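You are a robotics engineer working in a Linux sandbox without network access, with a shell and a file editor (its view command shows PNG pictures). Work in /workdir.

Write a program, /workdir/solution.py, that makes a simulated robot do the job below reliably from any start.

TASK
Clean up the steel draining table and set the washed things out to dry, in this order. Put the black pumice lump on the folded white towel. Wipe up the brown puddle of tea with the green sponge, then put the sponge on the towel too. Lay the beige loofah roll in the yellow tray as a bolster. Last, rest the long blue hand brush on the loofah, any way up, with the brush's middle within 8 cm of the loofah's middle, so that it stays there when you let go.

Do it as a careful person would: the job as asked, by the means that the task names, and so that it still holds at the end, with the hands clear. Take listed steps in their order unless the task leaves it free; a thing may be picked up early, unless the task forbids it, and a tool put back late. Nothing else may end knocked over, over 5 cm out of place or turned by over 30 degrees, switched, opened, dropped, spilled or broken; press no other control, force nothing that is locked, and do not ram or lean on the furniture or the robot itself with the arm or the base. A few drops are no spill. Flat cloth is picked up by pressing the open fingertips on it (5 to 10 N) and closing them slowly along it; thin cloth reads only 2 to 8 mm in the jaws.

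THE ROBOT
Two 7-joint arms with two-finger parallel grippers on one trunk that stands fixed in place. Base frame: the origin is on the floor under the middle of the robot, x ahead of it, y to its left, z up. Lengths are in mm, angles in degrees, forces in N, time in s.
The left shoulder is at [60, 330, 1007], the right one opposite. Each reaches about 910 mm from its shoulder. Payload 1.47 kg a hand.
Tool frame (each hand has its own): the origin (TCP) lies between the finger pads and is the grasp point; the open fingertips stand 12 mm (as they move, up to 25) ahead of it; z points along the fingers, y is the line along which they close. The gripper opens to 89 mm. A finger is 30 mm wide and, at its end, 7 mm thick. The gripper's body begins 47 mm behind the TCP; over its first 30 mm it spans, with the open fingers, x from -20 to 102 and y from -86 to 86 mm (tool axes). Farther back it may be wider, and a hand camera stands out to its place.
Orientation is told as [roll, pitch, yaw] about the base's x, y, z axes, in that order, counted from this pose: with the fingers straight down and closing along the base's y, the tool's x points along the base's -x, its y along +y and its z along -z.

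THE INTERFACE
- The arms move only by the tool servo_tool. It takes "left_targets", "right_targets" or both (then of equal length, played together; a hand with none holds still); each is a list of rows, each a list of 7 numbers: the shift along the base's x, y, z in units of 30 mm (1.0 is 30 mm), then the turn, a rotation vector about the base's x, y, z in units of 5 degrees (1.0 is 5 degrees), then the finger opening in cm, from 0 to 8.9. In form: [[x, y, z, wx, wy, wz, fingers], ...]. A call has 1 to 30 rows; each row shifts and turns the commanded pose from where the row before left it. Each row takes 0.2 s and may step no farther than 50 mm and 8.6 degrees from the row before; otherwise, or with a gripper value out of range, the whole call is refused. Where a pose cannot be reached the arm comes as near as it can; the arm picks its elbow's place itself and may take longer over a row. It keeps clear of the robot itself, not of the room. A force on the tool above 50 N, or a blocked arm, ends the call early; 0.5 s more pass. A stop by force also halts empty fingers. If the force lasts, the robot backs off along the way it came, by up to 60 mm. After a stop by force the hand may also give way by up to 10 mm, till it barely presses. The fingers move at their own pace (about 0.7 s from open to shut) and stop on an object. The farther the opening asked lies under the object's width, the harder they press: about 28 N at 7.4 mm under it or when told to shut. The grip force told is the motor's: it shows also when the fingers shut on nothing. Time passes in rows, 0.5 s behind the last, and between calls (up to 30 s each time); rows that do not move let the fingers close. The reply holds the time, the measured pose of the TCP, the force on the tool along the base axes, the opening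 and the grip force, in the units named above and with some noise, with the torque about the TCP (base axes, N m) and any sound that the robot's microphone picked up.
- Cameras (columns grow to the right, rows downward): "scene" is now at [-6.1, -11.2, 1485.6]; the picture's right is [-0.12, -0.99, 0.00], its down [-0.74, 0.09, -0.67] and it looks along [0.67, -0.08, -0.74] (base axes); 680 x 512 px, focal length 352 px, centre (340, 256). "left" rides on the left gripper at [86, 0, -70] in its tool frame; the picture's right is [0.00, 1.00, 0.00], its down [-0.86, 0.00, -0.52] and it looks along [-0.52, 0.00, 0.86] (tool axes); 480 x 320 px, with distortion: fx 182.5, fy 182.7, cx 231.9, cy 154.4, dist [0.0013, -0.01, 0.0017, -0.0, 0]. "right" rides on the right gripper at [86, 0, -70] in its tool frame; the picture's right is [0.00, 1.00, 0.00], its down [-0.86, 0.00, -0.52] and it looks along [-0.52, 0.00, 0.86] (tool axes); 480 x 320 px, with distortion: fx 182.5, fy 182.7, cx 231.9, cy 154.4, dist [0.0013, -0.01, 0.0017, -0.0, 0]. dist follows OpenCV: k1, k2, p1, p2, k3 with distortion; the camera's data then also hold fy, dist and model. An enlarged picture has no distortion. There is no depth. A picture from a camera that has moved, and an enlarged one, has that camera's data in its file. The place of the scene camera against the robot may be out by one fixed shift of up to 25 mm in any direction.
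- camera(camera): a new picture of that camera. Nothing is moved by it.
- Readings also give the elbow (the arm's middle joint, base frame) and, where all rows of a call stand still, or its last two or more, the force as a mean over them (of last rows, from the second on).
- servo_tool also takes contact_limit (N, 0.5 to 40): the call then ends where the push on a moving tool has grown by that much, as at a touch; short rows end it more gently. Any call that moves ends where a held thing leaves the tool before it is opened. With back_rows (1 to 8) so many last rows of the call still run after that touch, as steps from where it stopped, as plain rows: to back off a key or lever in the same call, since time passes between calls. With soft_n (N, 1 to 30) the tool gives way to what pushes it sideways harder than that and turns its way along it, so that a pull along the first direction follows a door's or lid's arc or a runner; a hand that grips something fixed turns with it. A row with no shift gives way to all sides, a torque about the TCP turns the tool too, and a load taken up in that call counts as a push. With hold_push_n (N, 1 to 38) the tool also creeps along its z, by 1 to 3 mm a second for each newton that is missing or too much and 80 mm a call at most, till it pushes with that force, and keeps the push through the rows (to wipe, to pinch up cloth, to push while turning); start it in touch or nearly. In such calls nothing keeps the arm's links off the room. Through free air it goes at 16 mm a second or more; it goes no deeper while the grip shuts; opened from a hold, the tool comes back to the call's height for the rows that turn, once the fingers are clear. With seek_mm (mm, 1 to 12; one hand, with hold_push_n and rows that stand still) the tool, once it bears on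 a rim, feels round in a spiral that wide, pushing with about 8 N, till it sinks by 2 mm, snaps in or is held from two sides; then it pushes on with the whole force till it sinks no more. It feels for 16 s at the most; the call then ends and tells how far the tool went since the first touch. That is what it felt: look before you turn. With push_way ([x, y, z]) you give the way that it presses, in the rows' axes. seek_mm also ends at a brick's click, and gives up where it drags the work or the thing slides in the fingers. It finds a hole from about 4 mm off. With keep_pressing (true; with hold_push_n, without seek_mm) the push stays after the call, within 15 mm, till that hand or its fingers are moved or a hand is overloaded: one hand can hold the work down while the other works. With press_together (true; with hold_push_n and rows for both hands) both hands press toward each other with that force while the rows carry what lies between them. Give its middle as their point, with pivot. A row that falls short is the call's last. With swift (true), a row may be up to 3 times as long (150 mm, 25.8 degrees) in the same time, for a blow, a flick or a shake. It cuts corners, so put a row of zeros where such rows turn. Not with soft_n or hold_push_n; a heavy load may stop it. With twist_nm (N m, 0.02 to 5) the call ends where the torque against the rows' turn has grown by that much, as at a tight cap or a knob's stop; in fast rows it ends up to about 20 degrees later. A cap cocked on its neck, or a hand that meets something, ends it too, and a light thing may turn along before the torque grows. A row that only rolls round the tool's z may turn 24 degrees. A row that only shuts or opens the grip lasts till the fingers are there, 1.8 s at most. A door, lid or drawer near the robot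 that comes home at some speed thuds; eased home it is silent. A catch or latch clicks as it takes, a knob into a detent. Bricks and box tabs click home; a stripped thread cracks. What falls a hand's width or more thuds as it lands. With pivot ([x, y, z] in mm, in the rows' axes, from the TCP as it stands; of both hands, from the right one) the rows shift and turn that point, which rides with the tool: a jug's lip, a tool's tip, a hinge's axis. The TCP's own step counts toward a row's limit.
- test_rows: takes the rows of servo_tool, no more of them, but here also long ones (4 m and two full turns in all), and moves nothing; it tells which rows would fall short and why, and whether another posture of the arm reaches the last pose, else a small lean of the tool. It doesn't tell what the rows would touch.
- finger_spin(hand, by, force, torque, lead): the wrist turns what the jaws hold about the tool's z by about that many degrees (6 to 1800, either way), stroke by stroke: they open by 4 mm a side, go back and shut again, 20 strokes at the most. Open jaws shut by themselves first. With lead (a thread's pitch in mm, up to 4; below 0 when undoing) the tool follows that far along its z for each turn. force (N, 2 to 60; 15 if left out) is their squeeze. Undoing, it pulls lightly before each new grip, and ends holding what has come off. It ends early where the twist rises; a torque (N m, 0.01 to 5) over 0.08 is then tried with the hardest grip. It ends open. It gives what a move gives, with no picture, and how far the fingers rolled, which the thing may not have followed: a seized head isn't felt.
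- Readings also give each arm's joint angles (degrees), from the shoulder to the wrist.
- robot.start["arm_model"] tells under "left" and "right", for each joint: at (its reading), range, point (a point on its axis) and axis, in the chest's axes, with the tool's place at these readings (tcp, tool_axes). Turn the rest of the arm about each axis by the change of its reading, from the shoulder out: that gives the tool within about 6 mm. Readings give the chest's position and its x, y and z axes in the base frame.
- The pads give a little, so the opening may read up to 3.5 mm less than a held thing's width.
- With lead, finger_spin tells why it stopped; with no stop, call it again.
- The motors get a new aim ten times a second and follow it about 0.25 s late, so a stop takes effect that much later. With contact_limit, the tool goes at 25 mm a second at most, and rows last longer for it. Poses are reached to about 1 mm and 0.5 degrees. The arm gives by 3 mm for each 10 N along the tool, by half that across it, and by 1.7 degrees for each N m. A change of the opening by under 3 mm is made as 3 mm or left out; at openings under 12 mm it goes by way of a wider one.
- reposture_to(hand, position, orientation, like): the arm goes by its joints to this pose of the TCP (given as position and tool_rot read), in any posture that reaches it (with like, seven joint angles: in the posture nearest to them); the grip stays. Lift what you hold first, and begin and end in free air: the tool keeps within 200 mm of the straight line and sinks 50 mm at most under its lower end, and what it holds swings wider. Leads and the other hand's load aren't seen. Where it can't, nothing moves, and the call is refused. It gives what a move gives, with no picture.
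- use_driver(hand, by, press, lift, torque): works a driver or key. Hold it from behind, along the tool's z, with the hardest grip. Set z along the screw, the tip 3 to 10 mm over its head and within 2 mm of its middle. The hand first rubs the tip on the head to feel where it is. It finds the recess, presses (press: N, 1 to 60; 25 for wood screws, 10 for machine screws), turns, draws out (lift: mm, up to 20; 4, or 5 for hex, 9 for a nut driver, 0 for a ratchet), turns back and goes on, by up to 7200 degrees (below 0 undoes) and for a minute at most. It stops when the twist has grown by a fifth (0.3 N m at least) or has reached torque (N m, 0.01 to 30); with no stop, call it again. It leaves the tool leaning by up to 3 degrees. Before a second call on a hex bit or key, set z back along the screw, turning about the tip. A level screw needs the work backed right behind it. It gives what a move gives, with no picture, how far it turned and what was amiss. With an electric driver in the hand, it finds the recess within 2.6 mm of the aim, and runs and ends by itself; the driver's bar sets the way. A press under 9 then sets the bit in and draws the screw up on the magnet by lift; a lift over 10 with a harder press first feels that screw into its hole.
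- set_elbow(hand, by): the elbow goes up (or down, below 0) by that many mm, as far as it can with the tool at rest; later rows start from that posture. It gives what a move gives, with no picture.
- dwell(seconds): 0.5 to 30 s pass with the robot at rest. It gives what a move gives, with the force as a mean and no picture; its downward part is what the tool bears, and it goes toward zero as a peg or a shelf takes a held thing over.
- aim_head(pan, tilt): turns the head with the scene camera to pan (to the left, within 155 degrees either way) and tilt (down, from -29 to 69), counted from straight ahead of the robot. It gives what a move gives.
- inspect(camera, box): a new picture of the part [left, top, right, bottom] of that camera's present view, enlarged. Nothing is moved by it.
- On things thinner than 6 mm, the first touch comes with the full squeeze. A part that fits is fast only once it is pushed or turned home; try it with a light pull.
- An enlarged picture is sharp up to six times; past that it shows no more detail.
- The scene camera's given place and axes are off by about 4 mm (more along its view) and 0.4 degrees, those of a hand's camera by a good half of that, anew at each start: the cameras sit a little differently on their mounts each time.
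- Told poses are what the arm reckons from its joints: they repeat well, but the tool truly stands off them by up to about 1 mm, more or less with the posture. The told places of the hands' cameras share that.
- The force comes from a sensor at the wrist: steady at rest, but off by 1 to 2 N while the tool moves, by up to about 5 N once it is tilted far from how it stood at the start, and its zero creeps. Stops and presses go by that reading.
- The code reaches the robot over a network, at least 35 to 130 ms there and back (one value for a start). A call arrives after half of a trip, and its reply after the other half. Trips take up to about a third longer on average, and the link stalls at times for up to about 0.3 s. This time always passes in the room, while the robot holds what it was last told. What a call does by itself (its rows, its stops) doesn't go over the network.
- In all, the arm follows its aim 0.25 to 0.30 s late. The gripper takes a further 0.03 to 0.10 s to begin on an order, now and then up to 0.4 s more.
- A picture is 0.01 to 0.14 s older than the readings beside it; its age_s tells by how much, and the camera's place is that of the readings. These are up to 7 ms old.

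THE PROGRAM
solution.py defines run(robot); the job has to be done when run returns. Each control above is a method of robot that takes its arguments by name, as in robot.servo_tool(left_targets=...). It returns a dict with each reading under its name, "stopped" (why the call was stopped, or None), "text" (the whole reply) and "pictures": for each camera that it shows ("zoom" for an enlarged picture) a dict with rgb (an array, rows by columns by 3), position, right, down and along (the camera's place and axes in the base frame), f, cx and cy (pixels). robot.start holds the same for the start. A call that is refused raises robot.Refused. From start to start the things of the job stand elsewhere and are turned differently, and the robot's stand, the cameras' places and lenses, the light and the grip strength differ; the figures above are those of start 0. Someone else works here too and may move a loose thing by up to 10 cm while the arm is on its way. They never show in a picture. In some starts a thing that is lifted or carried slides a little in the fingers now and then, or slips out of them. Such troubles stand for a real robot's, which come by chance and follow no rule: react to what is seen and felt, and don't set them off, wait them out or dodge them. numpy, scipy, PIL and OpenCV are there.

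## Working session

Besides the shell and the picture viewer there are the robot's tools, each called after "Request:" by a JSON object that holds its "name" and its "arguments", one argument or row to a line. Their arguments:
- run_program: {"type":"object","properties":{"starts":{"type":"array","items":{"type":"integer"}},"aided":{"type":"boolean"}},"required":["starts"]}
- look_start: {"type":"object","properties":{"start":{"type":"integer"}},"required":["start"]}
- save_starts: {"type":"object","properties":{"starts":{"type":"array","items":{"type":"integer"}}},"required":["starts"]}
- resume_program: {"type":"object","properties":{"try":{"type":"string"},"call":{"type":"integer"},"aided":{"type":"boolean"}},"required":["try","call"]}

Start 0 reads:
time_s: 0.0
left_position: [356.5, 599.6, 1126.5]
left_tool_rot: [0.0, 0.0, 0.0]
left_wrist_force: [0.0, 0.0, 0.0]
left_moment: [0.0, 0.0, 0.0]
left_opening: 88.8
left_grasp_force: 0.1
left_joint angles: [-38.6, -14.0, -3.1, 105.3, -0.7, 88.6, 138.4]
left_elbow: [43.1, 320.0, 1304.0]
right_position: [347.7, -179.5, 1109.2]
right_tool_rot: [0.0, 0.0, 0.0]
right_wrist_force: [0.0, 0.0, 0.0]
right_moment: [0.0, 0.0, 0.0]
right_opening: 88.8
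right_grasp_force: 0.2
right_joint angles: [67.9, -34.2, -27.6, 120.1, -15.1, 91.0, -135.7]
right_elbow: [34.9, -455.9, 1275.1]
chest position: [-0.0, 0.1, 1007.0]
chest axes: [[1.0, -0.0004, 0.0], [0.0004, 1.0, 0.0], [0.0, 0.0, 1.0]]
head pan, tilt: [-6.7, 47.9]
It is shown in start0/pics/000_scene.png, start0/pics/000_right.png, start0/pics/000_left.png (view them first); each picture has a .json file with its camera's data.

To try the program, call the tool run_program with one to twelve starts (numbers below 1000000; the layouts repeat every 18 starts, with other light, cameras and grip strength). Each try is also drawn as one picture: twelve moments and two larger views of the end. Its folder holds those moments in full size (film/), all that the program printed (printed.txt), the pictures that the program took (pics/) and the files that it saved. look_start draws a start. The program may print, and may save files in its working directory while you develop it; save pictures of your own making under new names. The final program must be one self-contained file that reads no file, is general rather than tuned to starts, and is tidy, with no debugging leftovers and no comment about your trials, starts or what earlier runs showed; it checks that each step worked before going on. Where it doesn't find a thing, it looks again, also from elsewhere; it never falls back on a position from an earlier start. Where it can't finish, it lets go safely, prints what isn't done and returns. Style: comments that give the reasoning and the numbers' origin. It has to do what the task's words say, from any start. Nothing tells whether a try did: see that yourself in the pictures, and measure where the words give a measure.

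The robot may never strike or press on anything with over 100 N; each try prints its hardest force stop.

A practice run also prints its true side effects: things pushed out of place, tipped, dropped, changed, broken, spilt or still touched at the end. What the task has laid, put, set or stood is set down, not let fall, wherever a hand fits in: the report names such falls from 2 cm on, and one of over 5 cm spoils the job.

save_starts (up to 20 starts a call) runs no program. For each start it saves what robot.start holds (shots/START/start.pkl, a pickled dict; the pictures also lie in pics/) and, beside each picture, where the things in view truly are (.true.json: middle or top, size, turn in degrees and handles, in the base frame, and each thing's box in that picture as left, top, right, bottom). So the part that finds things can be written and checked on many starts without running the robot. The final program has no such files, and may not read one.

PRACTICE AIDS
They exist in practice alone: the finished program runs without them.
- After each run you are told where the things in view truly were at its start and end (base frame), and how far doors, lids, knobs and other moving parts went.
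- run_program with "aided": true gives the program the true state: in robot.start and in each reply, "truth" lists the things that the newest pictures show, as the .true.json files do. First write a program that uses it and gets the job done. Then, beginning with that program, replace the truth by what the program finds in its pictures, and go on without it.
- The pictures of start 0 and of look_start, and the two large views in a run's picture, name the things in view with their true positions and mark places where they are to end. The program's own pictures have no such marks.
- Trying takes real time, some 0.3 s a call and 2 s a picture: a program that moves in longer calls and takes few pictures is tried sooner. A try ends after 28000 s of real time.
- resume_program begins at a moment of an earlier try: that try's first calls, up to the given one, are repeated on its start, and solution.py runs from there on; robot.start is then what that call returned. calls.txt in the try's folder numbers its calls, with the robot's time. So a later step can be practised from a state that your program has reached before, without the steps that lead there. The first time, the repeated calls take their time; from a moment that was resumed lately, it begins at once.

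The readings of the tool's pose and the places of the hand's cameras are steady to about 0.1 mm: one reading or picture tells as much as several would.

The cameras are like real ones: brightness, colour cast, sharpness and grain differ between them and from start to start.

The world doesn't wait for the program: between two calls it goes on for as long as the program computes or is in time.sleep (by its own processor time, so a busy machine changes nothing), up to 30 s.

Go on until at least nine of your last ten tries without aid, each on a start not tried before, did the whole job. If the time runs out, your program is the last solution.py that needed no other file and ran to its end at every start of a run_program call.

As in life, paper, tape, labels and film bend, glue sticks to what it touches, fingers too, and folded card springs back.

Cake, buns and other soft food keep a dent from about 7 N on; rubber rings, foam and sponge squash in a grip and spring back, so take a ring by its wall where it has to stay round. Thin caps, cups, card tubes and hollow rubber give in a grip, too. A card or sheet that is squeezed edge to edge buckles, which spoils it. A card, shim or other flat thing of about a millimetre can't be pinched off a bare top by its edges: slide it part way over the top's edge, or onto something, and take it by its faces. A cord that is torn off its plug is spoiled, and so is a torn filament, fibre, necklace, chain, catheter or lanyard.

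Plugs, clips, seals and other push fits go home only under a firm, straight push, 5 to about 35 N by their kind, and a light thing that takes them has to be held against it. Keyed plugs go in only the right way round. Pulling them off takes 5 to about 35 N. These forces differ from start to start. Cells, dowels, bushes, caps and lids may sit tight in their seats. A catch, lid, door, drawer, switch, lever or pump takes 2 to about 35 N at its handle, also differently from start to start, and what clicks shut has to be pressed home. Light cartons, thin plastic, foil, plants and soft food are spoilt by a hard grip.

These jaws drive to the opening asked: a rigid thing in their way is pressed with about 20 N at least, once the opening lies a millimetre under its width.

```bash
cd /workdir; ls -laR . | head -50; cat start0/pics/*.json; nproc; free -g; python3 -c "import cv2, scipy, numpy; print(cv2.__version__, scipy.__version__, numpy.__version__)"
```

```text
.:
total 16
drwxr-xr-x  4 agent agent 4096 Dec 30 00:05 .
drwxr-xr-x 22 root  root  4096 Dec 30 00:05 ..
drwxr-xr-x  2 agent agent 4096 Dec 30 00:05 pics
drwxr-xr-x  3 agent agent 4096 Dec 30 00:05 start0

./pics:
total 8
drwxr-xr-x 2 agent agent 4096 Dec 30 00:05 .
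drwxr-xr-x 4 agent agent 4096 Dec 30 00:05 ..

./start0:
total 12
drwxr-xr-x 3 agent agent 4096 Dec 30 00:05 .
drwxr-xr-x 4 agent agent 4096 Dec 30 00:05 ..
drwxr-xr-x 2 agent agent 4096 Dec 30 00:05 pics

./start0/pics:
total 944
drwxr-xr-x 2 agent agent   4096 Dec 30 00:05 .
drwxr-xr-x 3 agent agent   4096 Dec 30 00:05 ..
-rw-r--r-- 1 agent agent    266 Jan  1  1970 000_left.json
-rw-r--r-- 1 agent agent 225580 Jan  1  1970 000_left.png
-rw-r--r-- 1 agent agent    268 Jan  1  1970 000_right.json
-rw-r--r-- 1 agent agent 223509 Jan  1  1970 000_right.png
-rw-r--r-- 1 agent agent    194 Jan  1  1970 000_scene.json
-rw-r--r-- 1 agent agent 490088 Jan  1  1970 000_scene.png
{"position": [271.5, 598.2, 1196.1], "right": [-0.0016, 1.0, 0.0006], "down": [0.8555, 0.001, 0.5179], "along": [0.5179, 0.0014, -0.8555], "f": 182.5, "cx": 231.9, "cy": 154.4, "fy": 182.7, "dist": [0.0013, -0.01, 0.0017, -0.0, 0], "model": "radial", "age_s": 0.108}{"position": [261.8, -179.2, 1179.4], "right": [-0.0017, 1.0, 0.0003], "down": [0.8558, 0.0013, 0.5173], "along": [0.5173, 0.0012, -0.8558], "f": 182.5, "cx": 231.9, "cy": 154.4, "fy": 182.7, "dist": [0.0013, -0.01, 0.0017, -0.0, 0], "model": "radial", "age_s": 0.106}{"position": [-6.1, -11.2, 1485.6], "right": [-0.1168, -0.9932, 0.0], "down": [-0.7365, 0.0866, -0.6709], "along": [0.6663, -0.0783, -0.7416], "f": 352.1, "cx": 340.0, "cy": 256.0, "age_s": 0.1}2
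               total        used        free      shared  buff/cache   available
Mem:               3           0           3           0           0           3
Swap:              0           0           0
4.12.0 1.16.1 2.3.5
```

View /workdir/start0/pics/000_scene.png

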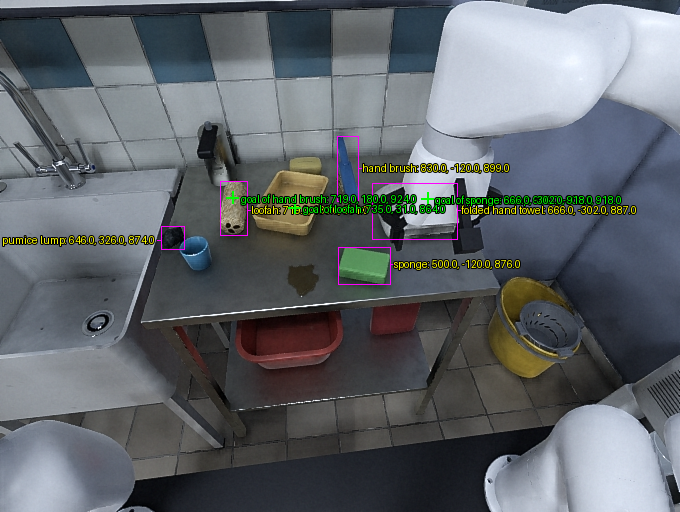

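View /workdir/start0/pics/000_right.png

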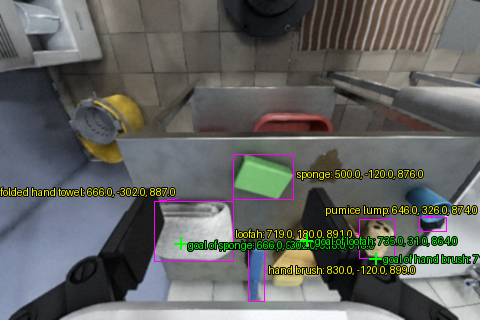

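View /workdir/start0/pics/000_left.png

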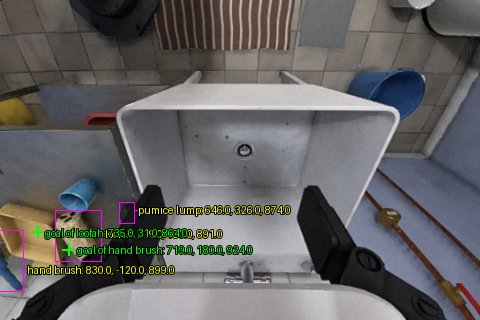

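Request:
{"name": "save_starts", "arguments": {
  "starts": [0,1,2,3,4,5,6,7,8,9,10,11,12,13,14,15,16,17]
}}

```text
shots/0: start.pkl, pics/000_scene.true.json, pics/000_right.true.json, pics/000_left.true.json
shots/1: start.pkl, pics/000_scene.true.json, pics/000_right.true.json, pics/000_left.true.json
shots/2: start.pkl, pics/000_scene.true.json, pics/000_right.true.json, pics/000_left.true.json
shots/3: start.pkl, pics/000_scene.true.json, pics/000_right.true.json, pics/000_left.true.json
shots/4: start.pkl, pics/000_scene.true.json, pics/000_right.true.json, pics/000_left.true.json
shots/5: start.pkl, pics/000_scene.true.json, pics/000_right.true.json, pics/000_left.true.json
shots/6: start.pkl, pics/000_scene.true.json, pics/000_right.true.json, pics/000_left.true.json
shots/7: start.pkl, pics/000_scene.true.json, pics/000_right.true.json, pics/000_left.true.json
shots/8: start.pkl, pics/000_scene.true.json, pics/000_right.true.json, pics/000_left.true.json
shots/9: start.pkl, pics/000_scene.true.json, pics/000_right.true.json, pics/000_left.true.json
shots/10: start.pkl, pics/000_scene.true.json, pics/000_right.true.json, pics/000_left.true.json
shots/11: start.pkl, pics/000_scene.true.json, pics/000_right.true.json, pics/000_left.true.json
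shots/12: start.pkl, pics/000_scene.true.json, pics/000_right.true.json, pics/000_left.true.json
shots/13: start.pkl, pics/000_scene.true.json, pics/000_right.true.json, pics/000_left.true.json
shots/14: start.pkl, pics/000_scene.true.json, pics/000_right.true.json, pics/000_left.true.json
shots/15: start.pkl, pics/000_scene.true.json, pics/000_right.true.json, pics/000_left.true.json
shots/16: start.pkl, pics/000_scene.true.json, pics/000_right.true.json, pics/000_left.true.json
shots/17: start.pkl, pics/000_scene.true.json, pics/000_right.true.json, pics/000_left.true.json
```

```bash
cd /workdir; ls shots/0/pics; cat shots/0/pics/000_scene.true.json; echo; python3 -c "
import pickle
s=pickle.load(open('shots/0/start.pkl','rb'))
for k,v in s.items():
    if k=='pictures':
        for c,p in v.items(): print(c,{a:(b if a!='rgb' else b.shape) for a,b in p.items()})
    else: print(k,repr(v))
"
```

```text
000_left.json
000_left.png
000_left.true.json
000_right.json
000_right.png
000_right.true.json
000_scene.json
000_scene.png
000_scene.true.json
{"time_s": 0.0, "things": [{"name": "pumice lump", "centre": [646.0, 326.0, 874.0], "size": [40.0, 40.0, 28.0], "yaw": 147.0, "tilt": 0, "foot_top_z": [860.0, 888.0], "box": [161, 226, 184, 249]}, {"name": "folded hand towel", "centre": [666.0, -302.0, 887.0], "size": [238.0, 176.0, 55.0], "yaw": -88.0, "tilt": 0, "foot_top_z": [850.0, 923.0], "box": [372, 183, 457, 239]}, {"name": "sponge", "centre": [500.0, -120.0, 876.0], "corners": [[514.0, -179.0, 874.0], [548.0, -84.0, 878.0], [486.0, -62.0, 878.0], [452.0, -156.0, 878.0]], "top_z": 892.0, "box": [338, 247, 390, 284]}, {"name": "loofah", "centre": [719.0, 180.0, 891.0], "size": [151.0, 61.0, 61.0], "yaw": 180.0, "tilt": 0, "foot_top_z": [860.0, 921.0], "box": [220, 181,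 247, 235]}, {"name": "pocket finds tray inside", "top": [735.0, 31.0, 864.0], "size": [176.0, 116.0], "yaw": -20.0}, {"name": "hand brush", "centre": [830.0, -120.0, 899.0], "size": [284.0, 36.0, 78.0], "yaw": 180.0, "tilt": 0, "foot_top_z": [860.0, 938.0], "handles": [[914.0, -120.0, 923.0]], "box": [337, 136, 358, 201]}]}
stopped None
text 'time_s: 0.0\nleft_position: [356.5, 599.6, 1126.5]\nleft_tool_rot: [0.0, 0.0, 0.0]\nleft_wrist_force: [0.0, 0.0, 0.0]\nleft_moment: [0.0, 0.0, 0.0]\nleft_opening: 88.8\nleft_grasp_force: 0.1\nleft_joint angles: [-38.6, -14.0, -3.1, 105.3, -0.7, 88.6, 138.4]\nleft_elbow: [43.1, 320.0, 1304.0]\nright_position: [347.7, -179.5, 1109.2]\nright_tool_rot: [0.0, 0.0, 0.0]\nright_wrist_force: [0.0, 0.0, 0.0]\nright_moment: [0.0, 0.0, 0.0]\nright_opening: 88.8\nright_grasp_force: 0.2\nright_joint angles: [67.9, -34.2, -27.6, 120.1, -15.1, 91.0, -135.7]\nright_elbow: [34.9, -455.9, 1275.1]\nchest position: [-0.0, 0.1, 1007.0]\nchest axes: [[1.0, -0.0004, 0.0], [0.0004, 1.0, 0.0], [0.0, 0.0, 1.0]]\nhead pan, tilt: [-6.7, 47.9]'
time_s 0.0
left_position [356.5, 599.6, 1126.5]
left_tool_rot [0.0, 0.0, 0.0]
left_wrist_force [0.0, 0.0, 0.0]
left_moment [0.0, 0.0, 0.0]
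left_opening 88.8
left_grasp_force 0.1
left_joint angles [-38.6, -14.0, -3.1, 105.3, -0.7, 88.6, 138.4]
left_elbow [43.1, 320.0, 1304.0]
right_position [347.7, -179.5, 1109.2]
right_tool_rot [0.0, 0.0, 0.0]
right_wrist_force [0.0, 0.0, 0.0]
right_moment [0.0, 0.0, 0.0]
right_opening 88.8
right_grasp_force 0.2
right_joint angles [67.9, -34.2, -27.6, 120.1, -15.1, 91.0, -135.7]
right_elbow [34.9, -455.9, 1275.1]
chest position [-0.0, 0.1, 1007.0]
chest axes [[1.0, -0.0004, 0.0], [0.0004, 1.0, 0.0], [0.0, 0.0, 1.0]]
head pan, tilt [-6.7, 47.9]
scene {'position': array([  -6.1,  -11.2, 1485.6]), 'right': array([-0.1168, -0.9932,  0.    ]), 'down': array([-0.7365,  0.0866, -0.6709]), 'along': array([ 0.6663, -0.0783, -0.7416]), 'f': 352.1, 'cx': 340.0, 'cy': 256.0, 'age_s': 0.1, 'rgb': (512, 680, 3)}
right {'position': array([ 261.8, -179.2, 1179.4]), 'right': array([-1.7e-03,  1.0e+00,  3.0e-04]), 'down': array([0.8558, 0.0013, 0.5173]), 'along': array([ 0.5173,  0.0012, -0.8558]), 'f': 182.5, 'cx': 231.9, 'cy': 154.4, 'fy': 182.7, 'dist': array([ 0.0013, -0.01  ,  0.0017, -0.    ,  0.    ]), 'model': 'radial', 'age_s': 0.106, 'rgb': (320, 480, 3)}
left {'position': array([ 271.5,  598.2, 1196.1]), 'right': array([-1.6e-03,  1.0e+00,  6.0e-04]), 'down': array([0.8555, 0.001 , 0.5179]), 'along': array([ 0.5179,  0.0014, -0.8555]), 'f': 182.5, 'cx': 231.9, 'cy': 154.4, 'fy': 182.7, 'dist': array([ 0.0013, -0.01  ,  0.0017, -0.    ,  0.    ]), 'model': 'radial', 'age_s': 0.108, 'rgb': (320, 480, 3)}
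arm_model {'left': {'at': [-38.64, -13.98, -3.12, 105.32, -0.72, 88.63, 138.36], 'range': [[-175.0, 175.0], [-116.0, 118.0], [-175.0, 175.0], [-3.0, 181.0], [-175.0, 175.0], [-95.0, 178.0], [-175.0, 175.0]], 'point': [[60.0, 330.0, 0.0], [60.0, 330.0, 0.0], [4.7, 285.8, 284.3], [42.7, 319.8, 297.0], [299.3, 549.3, 366.3], [299.3, 549.3, 366.3], [356.1, 599.8, 269.3]], 'axis': [[0.0, 0.0, -1.0], [-0.6244, 0.7811, 0.0], [0.1887, 0.1508, -0.9704], [-0.6647, 0.747, -0.0131], [-0.7471, -0.6643, 0.0238], [-0.6645, 0.7473, -0.0005], [-0.0004, 0.0004, 1.0]], 'slides': [False, False, False, False, False, False, False], 'tcp': [356.2, 599.7, 119.5], 'tool_axes': [[-1.0, 0.0, -0.0004], [0.0, 1.0, -0.0004], [0.0004, -0.0004, -1.0]]}, 'right': {'at': [67.92, -34.21, -27.6, 120.08, -15.11, 90.99, -135.73], 'range': [[-175.0, 175.0], [-116.0, 118.0], [-175.0, 175.0], [-3.0, 181.0], [-175.0, 175.0], [-95.0, 178.0], [-175.0, 175.0]], 'point': [[60.0, -330.0, 0.0], [60.0, -330.0, 0.0], [-1.9, -482.6, 242.3], [35.1, -456.1, 268.5], [293.4, -232.3, 349.0], [293.4, -232.3, 349.0], [347.8, -179.3, 251.9]], 'axis': [[0.0, 0.0, 1.0], [-0.9267, 0.3758, 0.0], [-0.2113, -0.521, 0.827], [-0.6773, 0.6881, 0.2604], [0.7157, 0.6982, 0.0166], [-0.6983, 0.7158, -0.0002], [-0.0003, -0.0006, -1.0]], 'slides': [False, False, False, False, False, False, False], 'tcp': [347.8, -179.4, 102.1], 'tool_axes': [[-1.0, -0.0004, 0.0003], [-0.0004, 1.0, -0.0006], [-0.0003, -0.0006, -1.0]]}}
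```

```bash
cd /workdir; mkdir -p v; python3 -c "
from PIL import Image
for g in range(3):
    M=Image.new('RGB',(680*3,512*2))
    for i in range(6):
        M.paste(Image.open(f'shots/{g*6+i}/pics/000_scene.png'),((i%3)*680,(i//3)*512))
    M.save(f'v/m{g}.png')
"
```

```text
(no output)
```

View /workdir/v/m0.png

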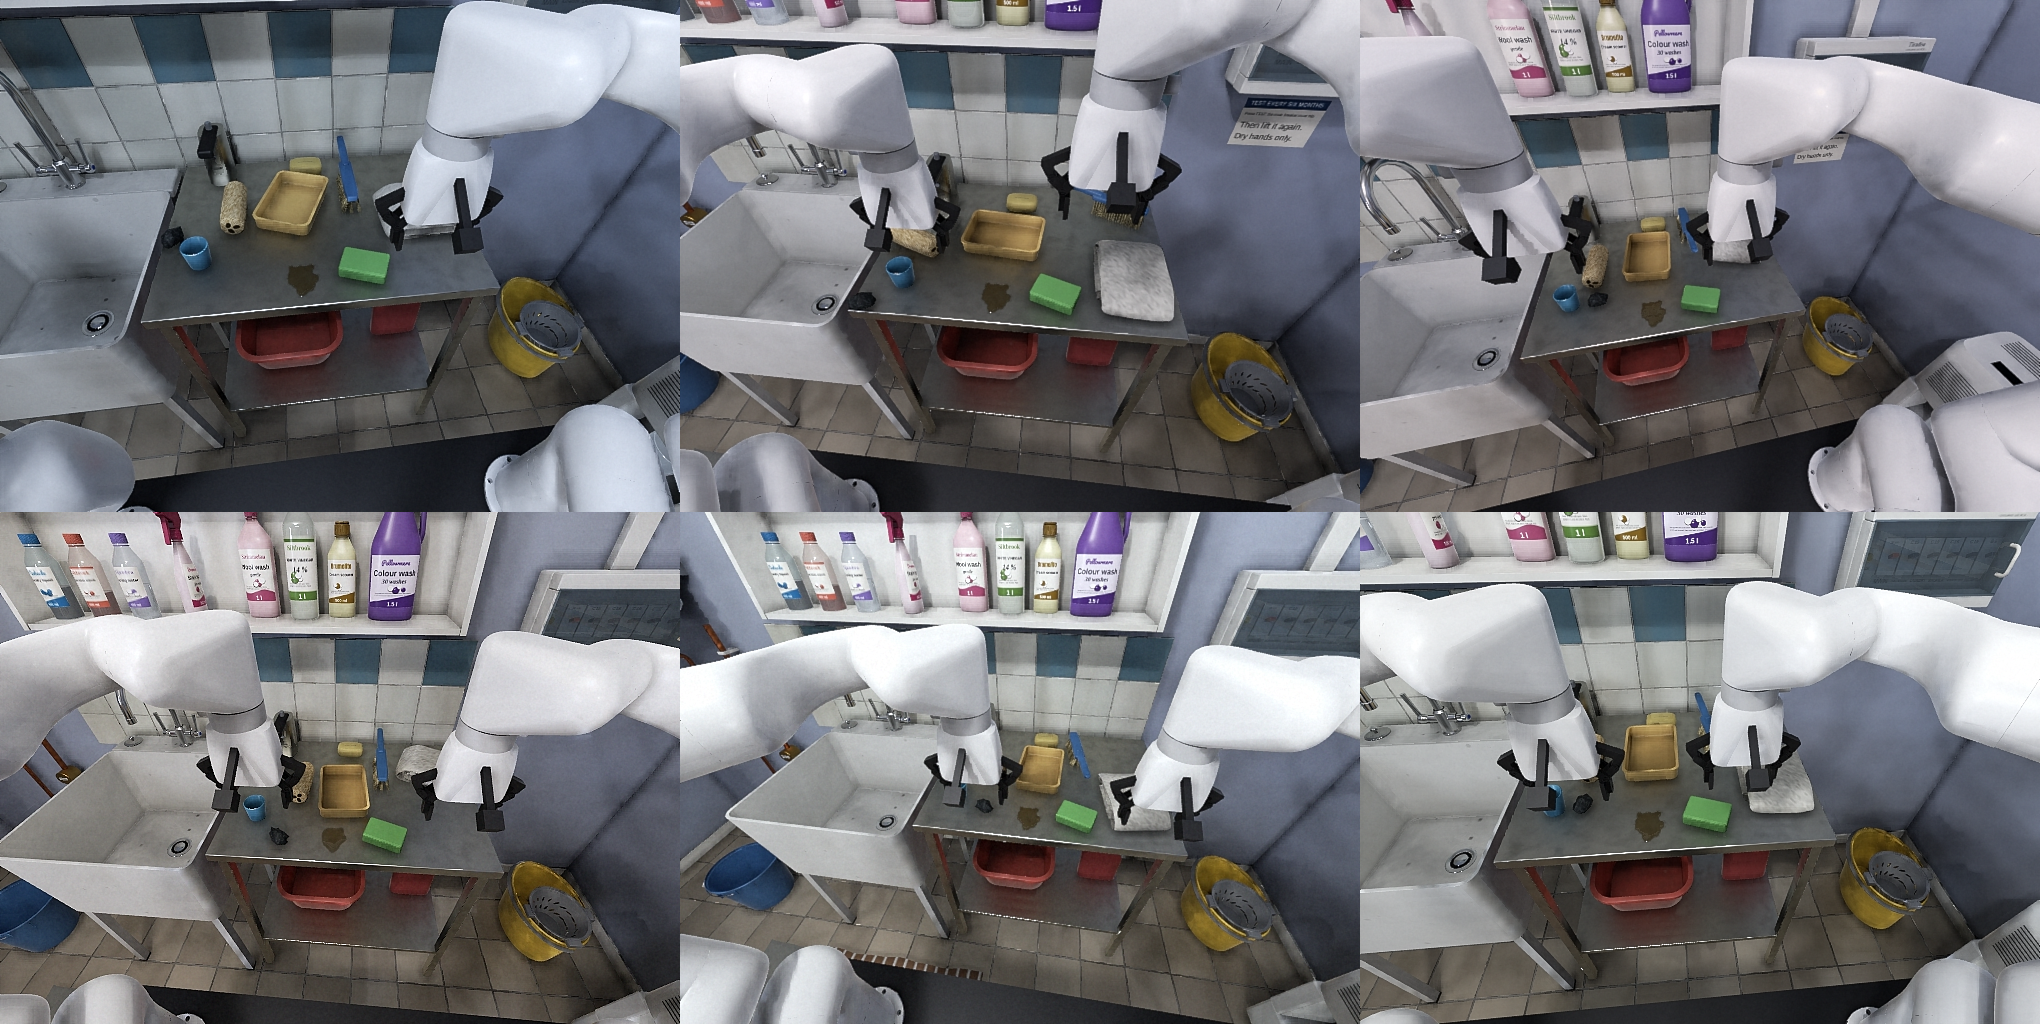

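View /workdir/v/m1.png

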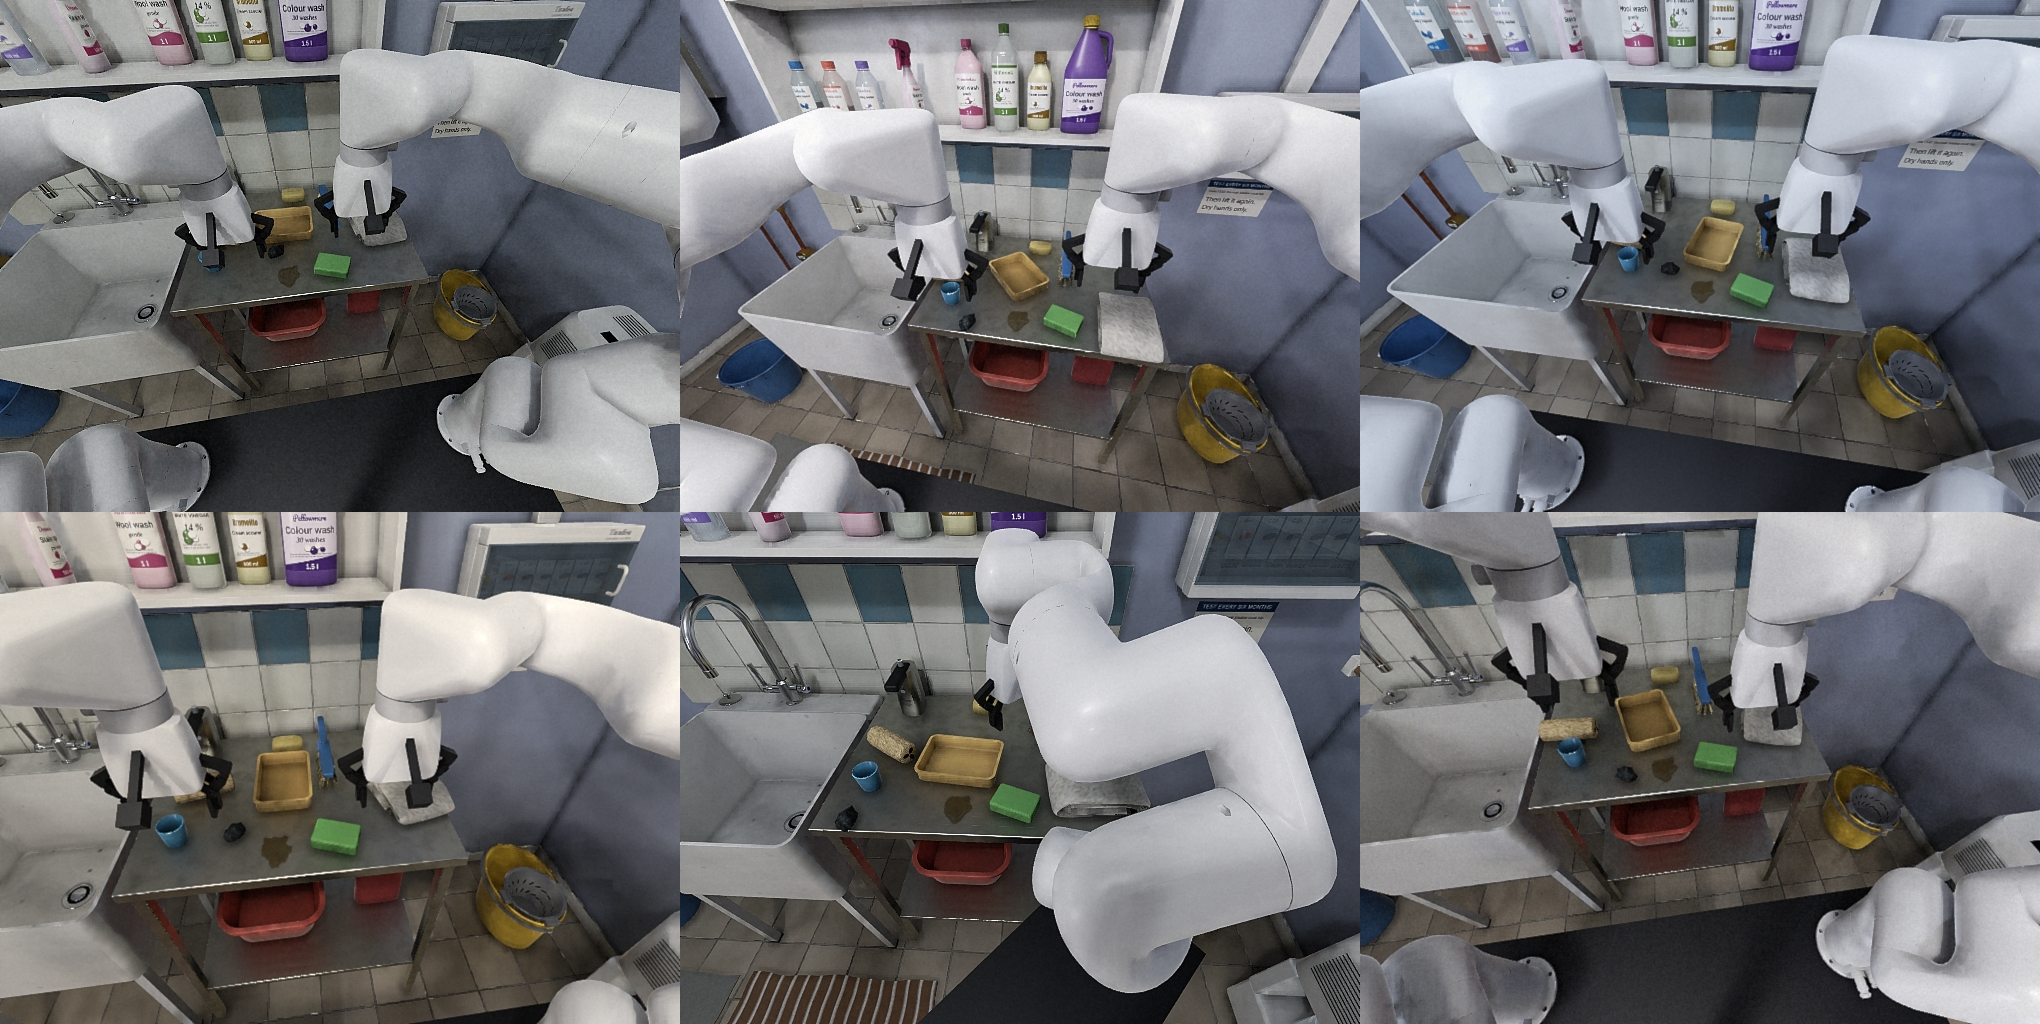

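View /workdir/v/m2.png

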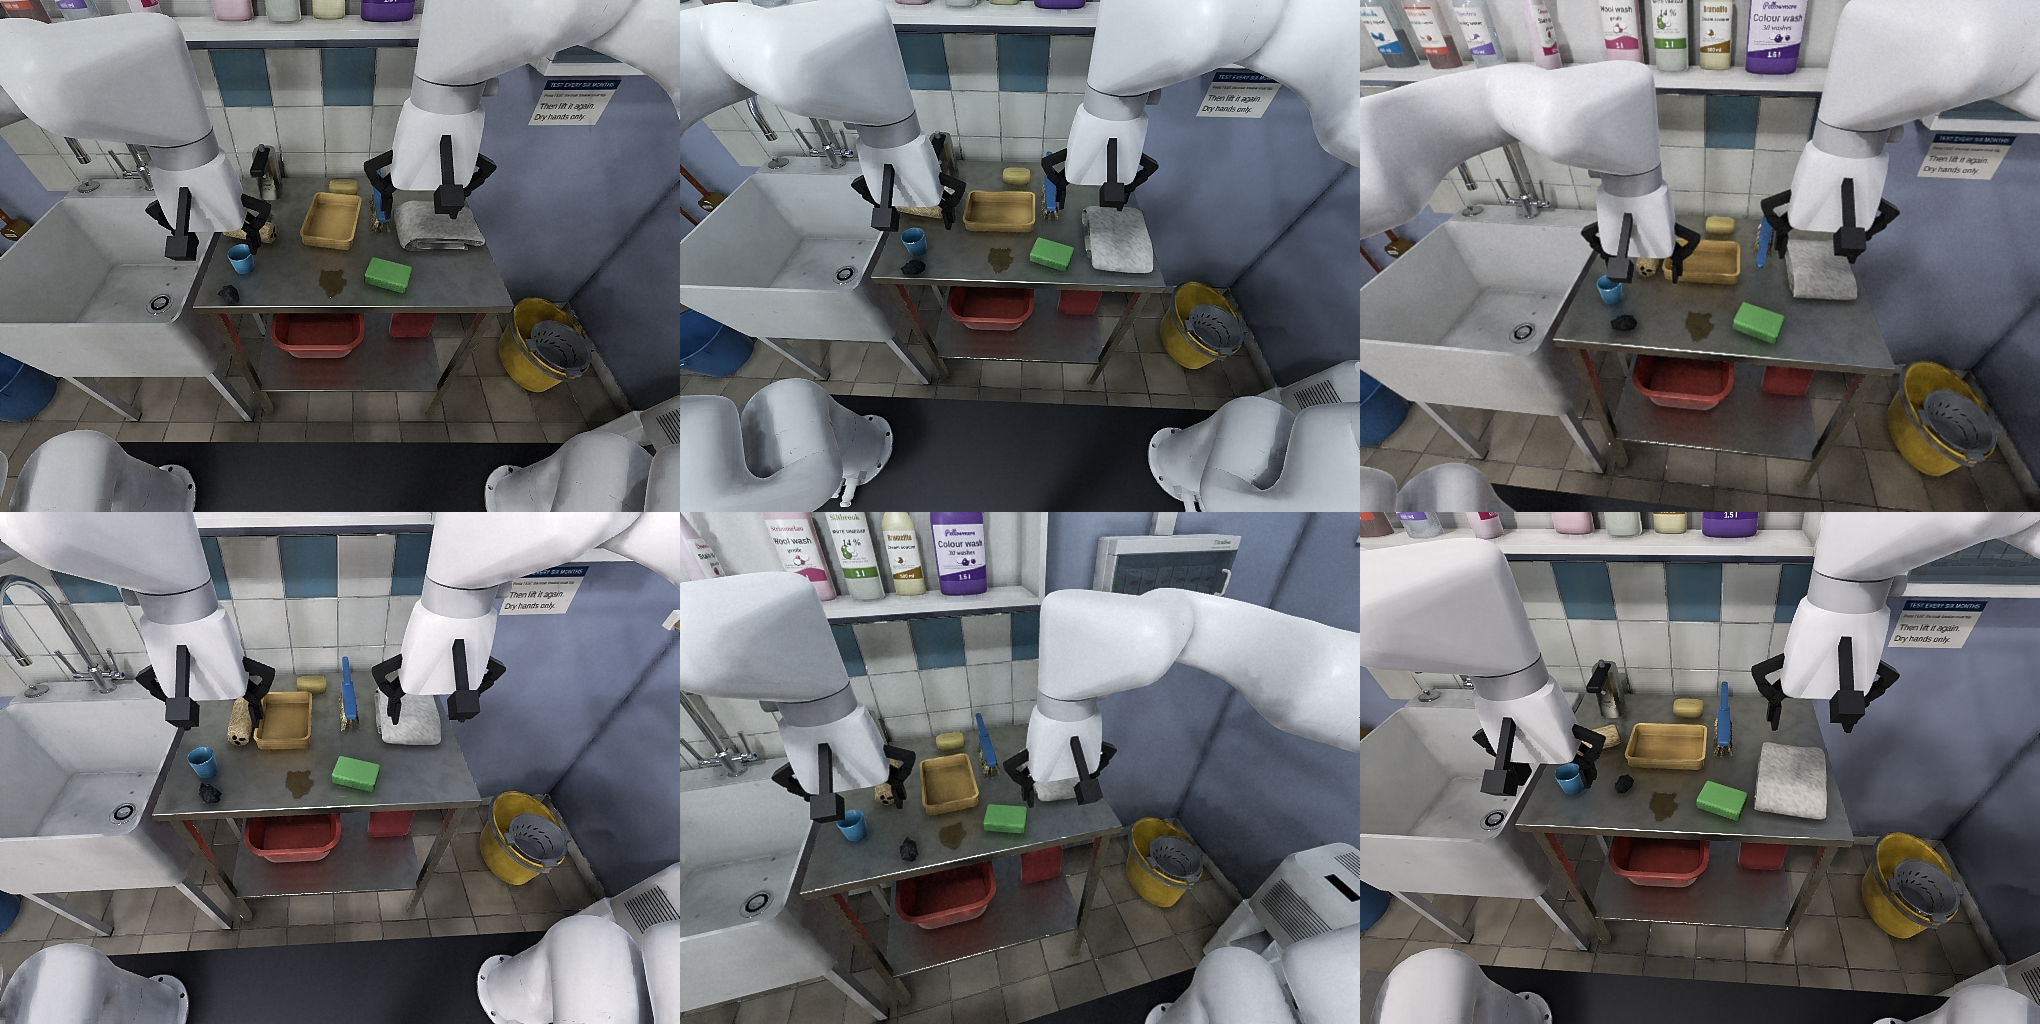

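```bash
cd /workdir; python3 -c "
import json,pickle
for i in range(18):
    s=pickle.load(open(f'shots/{i}/start.pkl','rb'))
    print('==',i,s['left_position'],s['right_position'],s['head pan, tilt'],s['chest position'],s['pictures']['scene']['f'])
    seen={}
    for c in ['scene','left','right']:
        for t in json.load(open(f'shots/{i}/pics/000_{c}.true.json'))['things']:
            seen.setdefault(t['name'],t)
    for n,t in seen.items():
        print('  ',n[:10],t.get('centre',t.get('top')),t.get('size'),t.get('yaw'),t.get('tilt'),t.get('foot_top_z'),t.get('handles',''),t.get('top_z',''))
" | sed 's/\.0//g'
```

```text
== 0 [356.5, 599.6, 1126.5] [347.7, -179.5, 1109.2] [-6.7, 47.9] [-0, 0.1, 1007] 352.1
   pumice lum [646, 326, 874] [40, 40, 28] 147 0 [860, 888]  
   folded han [666, -302, 887] [238, 176, 55] -88 0 [850, 923]  
   sponge [500, -120, 876] None None None None  892
   loofah [719, 180, 891] [151, 61, 61] 180 0 [860, 921]  
   pocket fin [735, 31, 864] [176, 116] -20 None None  
   hand brush [830, -120, 899] [284, 36, 78] 180 0 [860, 938] [[914, -120, 923]] 
== 1 [400.4, 231, 1106.7] [387, -60.5, 1204.4] [5.6, 44.7] [-0, 0.1, 1006.9] 336
   pumice lum [438, 420, 874] [40, 40, 28] -67 0 [860, 888]  
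   folded han [570, -200, 887] [238, 176, 55] 180 0 [850, 923]  
   sponge [500, -20, 876] None None None None  892
   loofah [638, 357, 891] [151, 61, 61] 65 0 [860, 921]  
   pocket fin [689, 123, 864] [176, 116] -96 None None  
   hand brush [852, -144, 899] [284, 36, 78] -116 0 [860, 938] [[889, -68, 923]] 
   dosing cup [516, 350, 888] [60, 57, 55] 180 0 [860, 915]  
   pocket fin [689, 123, 880] [200, 140, 40] -96 0 [860, 900]  
   sensor soa [802, 330, 955] None None None None [[799, 330, 955]] 
== 2 [359.1, 155.4, 1188.9] [358.9, -154.9, 1167.5] [-10.8, 42.1] [0, 0.1, 1007] 270.2
   pumice lum [560, 173, 874] [40, 40, 28] 102 0 [860, 888]  
   folded han [741, -306, 887] [238, 176, 55] -21 0 [850, 923]  
   sponge [500, -120, 876] None None None None  892
   loofah [685, 183, 891] [151, 61, 61] 175 0 [860, 921]  
   pocket fin [713, 18, 864] [176, 116] -5 None None  
   hand brush [788, -129, 899] [284, 36, 78] 1 0 [860, 938] [[703, -130, 923]] 
   dosing cup [563, 250, 888] [60, 57, 55] 180 0 [860, 915]  
== 3 [348.8, 177.9, 1152.1] [356.7, -161.6, 1130.6] [3.9, 38.8] [-0.1, -0, 1007] 283.1
   pumice lum [479, 217, 874] [40, 40, 28] -128 0 [860, 888]  
   folded han [789, -249, 887] [238, 176, 55] -109 0 [850, 923]  
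   sponge [500, -70, 876] None None None None  892
   loofah [683, 186, 891] [151, 61, 61] -1 0 [860, 921]  
   pocket fin [663, 52, 864] [176, 116] 5 None None  
   hand brush [824, -70, 899] [284, 36, 78] 180 0 [860, 938] [[908, -70, 923]] 
   dosing cup [559, 300, 888] [60, 57, 55] 180 0 [860, 915]  
   pocket fin [663, 52, 880] [200, 140, 40] 5 0 [860, 900]  
== 4 [361.2, 151.8, 1128] [354.4, -166.7, 1115.9] [8.1, 39.9] [0.1, 0, 1007.1] 272.5
   pumice lum [558, 207, 874] [40, 40, 28] 62 0 [860, 888]  
   folded han [643, -240, 887] [238, 176, 55] 7 0 [850, 923]  
   sponge [550, -70, 876] None None None None  892
   loofah [720, 241, 891] [151, 61, 61] 81 0 [860, 921]  
   pocket fin [747, 50, 864] [176, 116] -4 None None  
   hand brush [804, -82, 899] [284, 36, 78] 8 0 [860, 938] [[720, -94, 923]] 
   dosing cup [599, 300, 888] [60, 57, 55] 180 0 [860, 915]  
== 5 [360.4, 153.9, 1119] [376.6, -105.9, 1111.7] [-4.8, 42.5] [0, -0, 1006.9] 335.8
   pumice lum [560, 232, 874] [40, 40, 28] -18 0 [860, 888]  
   folded han [611, -250, 887] [238, 176, 55] 180 0 [850, 923]  
   sponge [500, -70, 876] None None None None  892
   loofah [711, 230, 891] [151, 61, 61] 180 0 [860, 921]  
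   pocket fin [736, 67, 864] [176, 116] 1 None None  
   hand brush [831, -101, 899] [284, 36, 78] -172 0 [860, 938] [[915, -89, 923]] 
   dosing cup [557, 300, 888] [60, 57, 55] 180 0 [860, 915]  
== 6 [367.4, 134.9, 1109.7] [374.3, -114.6, 1136.8] [-8.7, 47.7] [0.2, 0.1, 1006.8] 253.5
   pumice lum [593, 107, 874] [40, 40, 28] 120 0 [860, 888]  
   folded han [687, -247, 887] [238, 176, 55] -172 0 [850, 923]  
   sponge [500, -70, 876] None None None None  892
   loofah [681, 296, 891] [151, 61, 61] 72 0 [860, 921]  
   pocket fin [712, 80, 864] [176, 116] -90 None None  
   hand brush [754, -92, 899] [284, 36, 78] 6 0 [860, 938] [[669, -100, 923]] 
   dosing cup [568, 300, 888] [60, 57, 55] 180 0 [860, 915]  
   pocket fin [712, 80, 880] [200, 140, 40] -90 0 [860, 900]  
== 7 [330, 210.8, 1175.6] [384.4, -75.5, 1190.4] [10.2, 36.2] [-0, 0.2, 1006.9] 261.7
   pumice lum [500, 266, 874] [40, 40, 28] 157 0 [860, 888]  
   folded han [571, -208, 887] [238, 176, 55] -2 0 [850, 923]  
   sponge [550, -20, 876] None None None None  892
   loofah [690, 381, 891] [151, 61, 61] 93 0 [860, 921]  
   pocket fin [729, 151, 864] [176, 116] 40 None None  
   hand brush [854, -20, 899] [284, 36, 78] 180 0 [860, 938] [[938, -20, 923]] 
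   dosing cup [589, 350, 888] [60, 57, 55] 180 0 [860, 915]  
== 8 [339.2, 196, 1139.7] [374.6, -115, 1161.8] [8.2, 44.6] [0.1, 0.1, 1007.1] 275.2
   pumice lum [554, 175, 874] [40, 40, 28] 89 0 [860, 888]  
   folded han [612, -250, 887] [238, 176, 55] 180 0 [850, 923]  
   sponge [500, -70, 876] None None None None  892
   loofah [654, 328, 891] [151, 61, 61] 79 0 [860, 921]  
   pocket fin [678, 52, 864] [176, 116] -12 None None  
   hand brush [778, -113, 899] [284, 36, 78] 179 0 [860, 938] [[862, -115, 923]] 
   dosing cup [558, 300, 888] [60, 57, 55] 180 0 [860, 915]  
== 9 [354.3, 166.6, 1146.9] [363, -145.5, 1130.5] [-6.9, 39] [0.1, 0.2, 1006.9] 339.9
   pumice lum [547, 166, 874] [40, 40, 28] -37 0 [860, 888]  
   folded han [643, -270, 887] [238, 176, 55] -164 0 [850, 923]  
   sponge [500, -70, 876] None None None None  892
   loofah [699, 258, 891] [151, 61, 61] -73 0 [860, 921]  
   pocket fin [709, 50, 864] [176, 116] 180 None None  
   hand brush [814, -70, 899] [284, 36, 78] 180 0 [860, 938] [[898, -70, 923]] 
   dosing cup [549, 300, 888] [60, 57, 55] 180 0 [860, 915]  
== 10 [344.1, 402.6, 1141.5] [361.2, -394.2, 1113.4] [-42.4, 45.8] [-0.1, -0.1, 1006.8] 323.7
   pumice lum [569, -54, 874] [40, 40, 28] 132 0 [860, 888]  
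   folded han [243, -549, 887] [238, 176, 55] -130 0 [850, 923]  
   sponge [340, -368, 876] None None None None  892
   loofah [713, -245, 891] [151, 61, 61] 11 0 [860, 921]  
   pocket fin [538, -354, 864] [176, 116] -141 None None  
   hand brush [497, -713, 899] [284, 36, 78] 90 0 [860, 938] [[498, -798, 923]] 
   pocket fin [538, -354, 880] [200, 140, 40] -141 0 [860, 900]  
   laundry so [689, -562, 878] [95, 59, 36] -135 0 [860, 896]  
   dosing cup [640, -145, 888] [60, 57, 55] 135 0 [860, 915]  
== 11 [372.9, 120.4, 1193.8] [359.2, -158.2, 1129.5] [-8, 50.9] [0, 0.1, 1006.9] 300.5
   pumice lum [479, 115, 874] [40, 40, 28] 56 0 [860, 888]  
   folded han [645, -307, 887] [238, 176, 55] 166 0 [850, 923]  
   sponge [500, -120, 876] None None None None  892
   loofah [646, 272, 891] [151, 61, 61] 85 0 [860, 921]  
   pocket fin [667, 55, 864] [176, 116] -167 None None  
   hand brush [820, -120, 899] [284, 36, 78] 180 0 [860, 938] [[904, -120, 923]] 
   dosing cup [555, 250, 888] [60, 57, 55] 180 0 [860, 915]  
   pocket fin [667, 55, 880] [200, 140, 40] -167 0 [860, 900]  
== 12 [348.5, 178.7, 1135.9] [371.7, -121.5, 1186] [-0.2, 46.8] [-0, 0.2, 1007.1] 309.2
   pumice lum [444, 264, 874] [40, 40, 28] 44 0 [860, 888]  
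   folded han [677, -280, 887] [238, 176, 55] -89 0 [850, 923]  
   sponge [500, -120, 876] None None None None  892
   loofah [655, 255, 891] [151, 61, 61] 74 0 [860, 921]  
   pocket fin [706, 22, 864] [176, 116] -10 None None  
   hand brush [806, -120, 899] [284, 36, 78] 180 0 [860, 938] [[891, -120, 923]] 
   dosing cup [541, 250, 888] [60, 57, 55] 180 0 [860, 915]  
== 13 [347.7, 180.4, 1137.2] [377.3, -104.6, 1162.7] [2.5, 50.1] [-0.1, -0.1, 1007.1] 294.2
   pumice lum [444, 289, 874] [40, 40, 28] -61 0 [860, 888]  
   folded han [570, -250, 887] [238, 176, 55] 180 0 [850, 923]  
   sponge [500, -70, 876] None None None None  892
   loofah [664, 321, 891] [151, 61, 61] 77 0 [860, 921]  
   pocket fin [660, 80, 864] [176, 116] -90 None None  
   hand brush [781, -70, 899] [284, 36, 78] 180 0 [860, 938] [[865, -70, 923]] 
   dosing cup [516, 300, 888] [60, 57, 55] 180 0 [860, 915]  
   pocket fin [660, 80, 880] [200, 140, 40] -90 0 [860, 900]  
== 14 [365.9, 139.4, 1143.6] [375.5, -110.9, 1198.4] [5.6, 40] [0.1, 0.2, 1007.1] 329.5
   pumice lum [470, 243, 874] [40, 40, 28] -74 0 [860, 888]  
   folded han [714, -242, 887] [238, 176, 55] 1 0 [850, 923]  
   sponge [500, -70, 876] None None None None  892
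   loofah [711, 230, 891] [151, 61, 61] 180 0 [860, 921]  
   pocket fin [701, 80, 864] [176, 116] -90 None None  
   hand brush [777, -93, 899] [284, 36, 78] -9 0 [860, 938] [[693, -81, 923]] 
   dosing cup [557, 300, 888] [60, 57, 55] 180 0 [860, 915]  
   pocket fin [701, 80, 880] [200, 140, 40] -90 0 [860, 900]  
== 15 [364, 143.4, 1177.5] [360.2, -152.6, 1177] [-2.9, 49] [0.1, -0.1, 1006.9] 321.8
   pumice lum [462, 276, 874] [40, 40, 28] -136 0 [860, 888]  
   folded han [716, -231, 887] [238, 176, 55] 177 0 [850, 923]  
   sponge [500, -70, 876] None None None None  892
   loofah [696, 230, 891] [151, 61, 61] 180 0 [860, 921]  
   pocket fin [705, 112, 864] [176, 116] 179 None None  
   hand brush [807, -70, 899] [284, 36, 78] 180 0 [860, 938] [[891, -70, 923]] 
   dosing cup [542, 300, 888] [60, 57, 55] 180 0 [860, 915]  
== 16 [374.3, 115.2, 1166.3] [351.4, -172.2, 1141.9] [-14.2, 39.1] [-0.1, -0.1, 1007] 317.2
   pumice lum [516, 121, 874] [40, 40, 28] -173 0 [860, 888]  
   folded han [702, -298, 887] [238, 176, 55] -180 0 [850, 923]  
   sponge [550, -120, 876] None None None None  892
   loofah [762, 180, 891] [151, 61, 61] 180 0 [860, 921]  
   pocket fin [721, 12, 864] [176, 116] -178 None None  
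   hand brush [873, -120, 899] [284, 36, 78] 180 0 [860, 938] [[957, -120, 923]] 
   dosing cup [608, 250, 888] [60, 57, 55] 180 0 [860, 915]  
== 17 [318.5, 227.1, 1138.3] [369.6, -126.8, 1213.2] [3.5, 45.1] [0, -0.1, 1006.9] 334.1
   pumice lum [544, 224, 874] [40, 40, 28] -15 0 [860, 888]  
   folded han [584, -192, 887] [238, 176, 55] -9 0 [850, 923]  
   sponge [500, -20, 876] None None None None  892
   loofah [674, 338, 891] [151, 61, 61] 118 0 [860, 921]  
   pocket fin [678, 130, 864] [176, 116] -90 None None  
   hand brush [799, -20, 899] [284, 36, 78] 180 0 [860, 938] [[883, -20, 923]] 
   dosing cup [534, 350, 888] [60, 57, 55] 180 0 [860, 915]  
```

```bash
cd /workdir; cat > solution.py <<'EOF'
import numpy as np, time
from PIL import Image
def run(robot):
    s=robot.start
    print([a for a in dir(robot) if not a.startswith('_')])
    for t in s['truth']: print(t)
    r=robot.servo_tool(right_targets=[[0,-1.5,0,0,0,0,8.9]]*7)
    print(r['text']); print(r.keys(), r['pictures'].keys())
    r=robot.camera(camera='scene')
    print(r['text'], r['pictures'].keys())
    for b in ([130,100,510,330],[300,125,400,215],[200,160,340,250],[150,210,230,280],[270,235,400,305],[360,170,470,250]):
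        r=robot.inspect(camera='scene',box=b)
        p=r['pictures']['zoom']; print(b,{a:(c if a!='rgb' else c.shape) for a,c in p.items()})
    r=robot.inspect(camera='right',box=[240,100,480,300]); p=r['pictures']['zoom']; print({a:(c if a!='rgb' else c.shape) for a,c in p.items()})
    print(r['text'])
    r=robot.test_rows(right_targets=[[15,0,-5,0,0,0,8.9],[5,0,0,0,0,0,8.9]])
    print(r)
    r=robot.aim_head(pan=0,tilt=20); print(r['text'], r['pictures'].keys())
    r=robot.dwell(seconds=0.5); print(r['text'], r['pictures'].keys())
EOF
```

```text
(no output)
```

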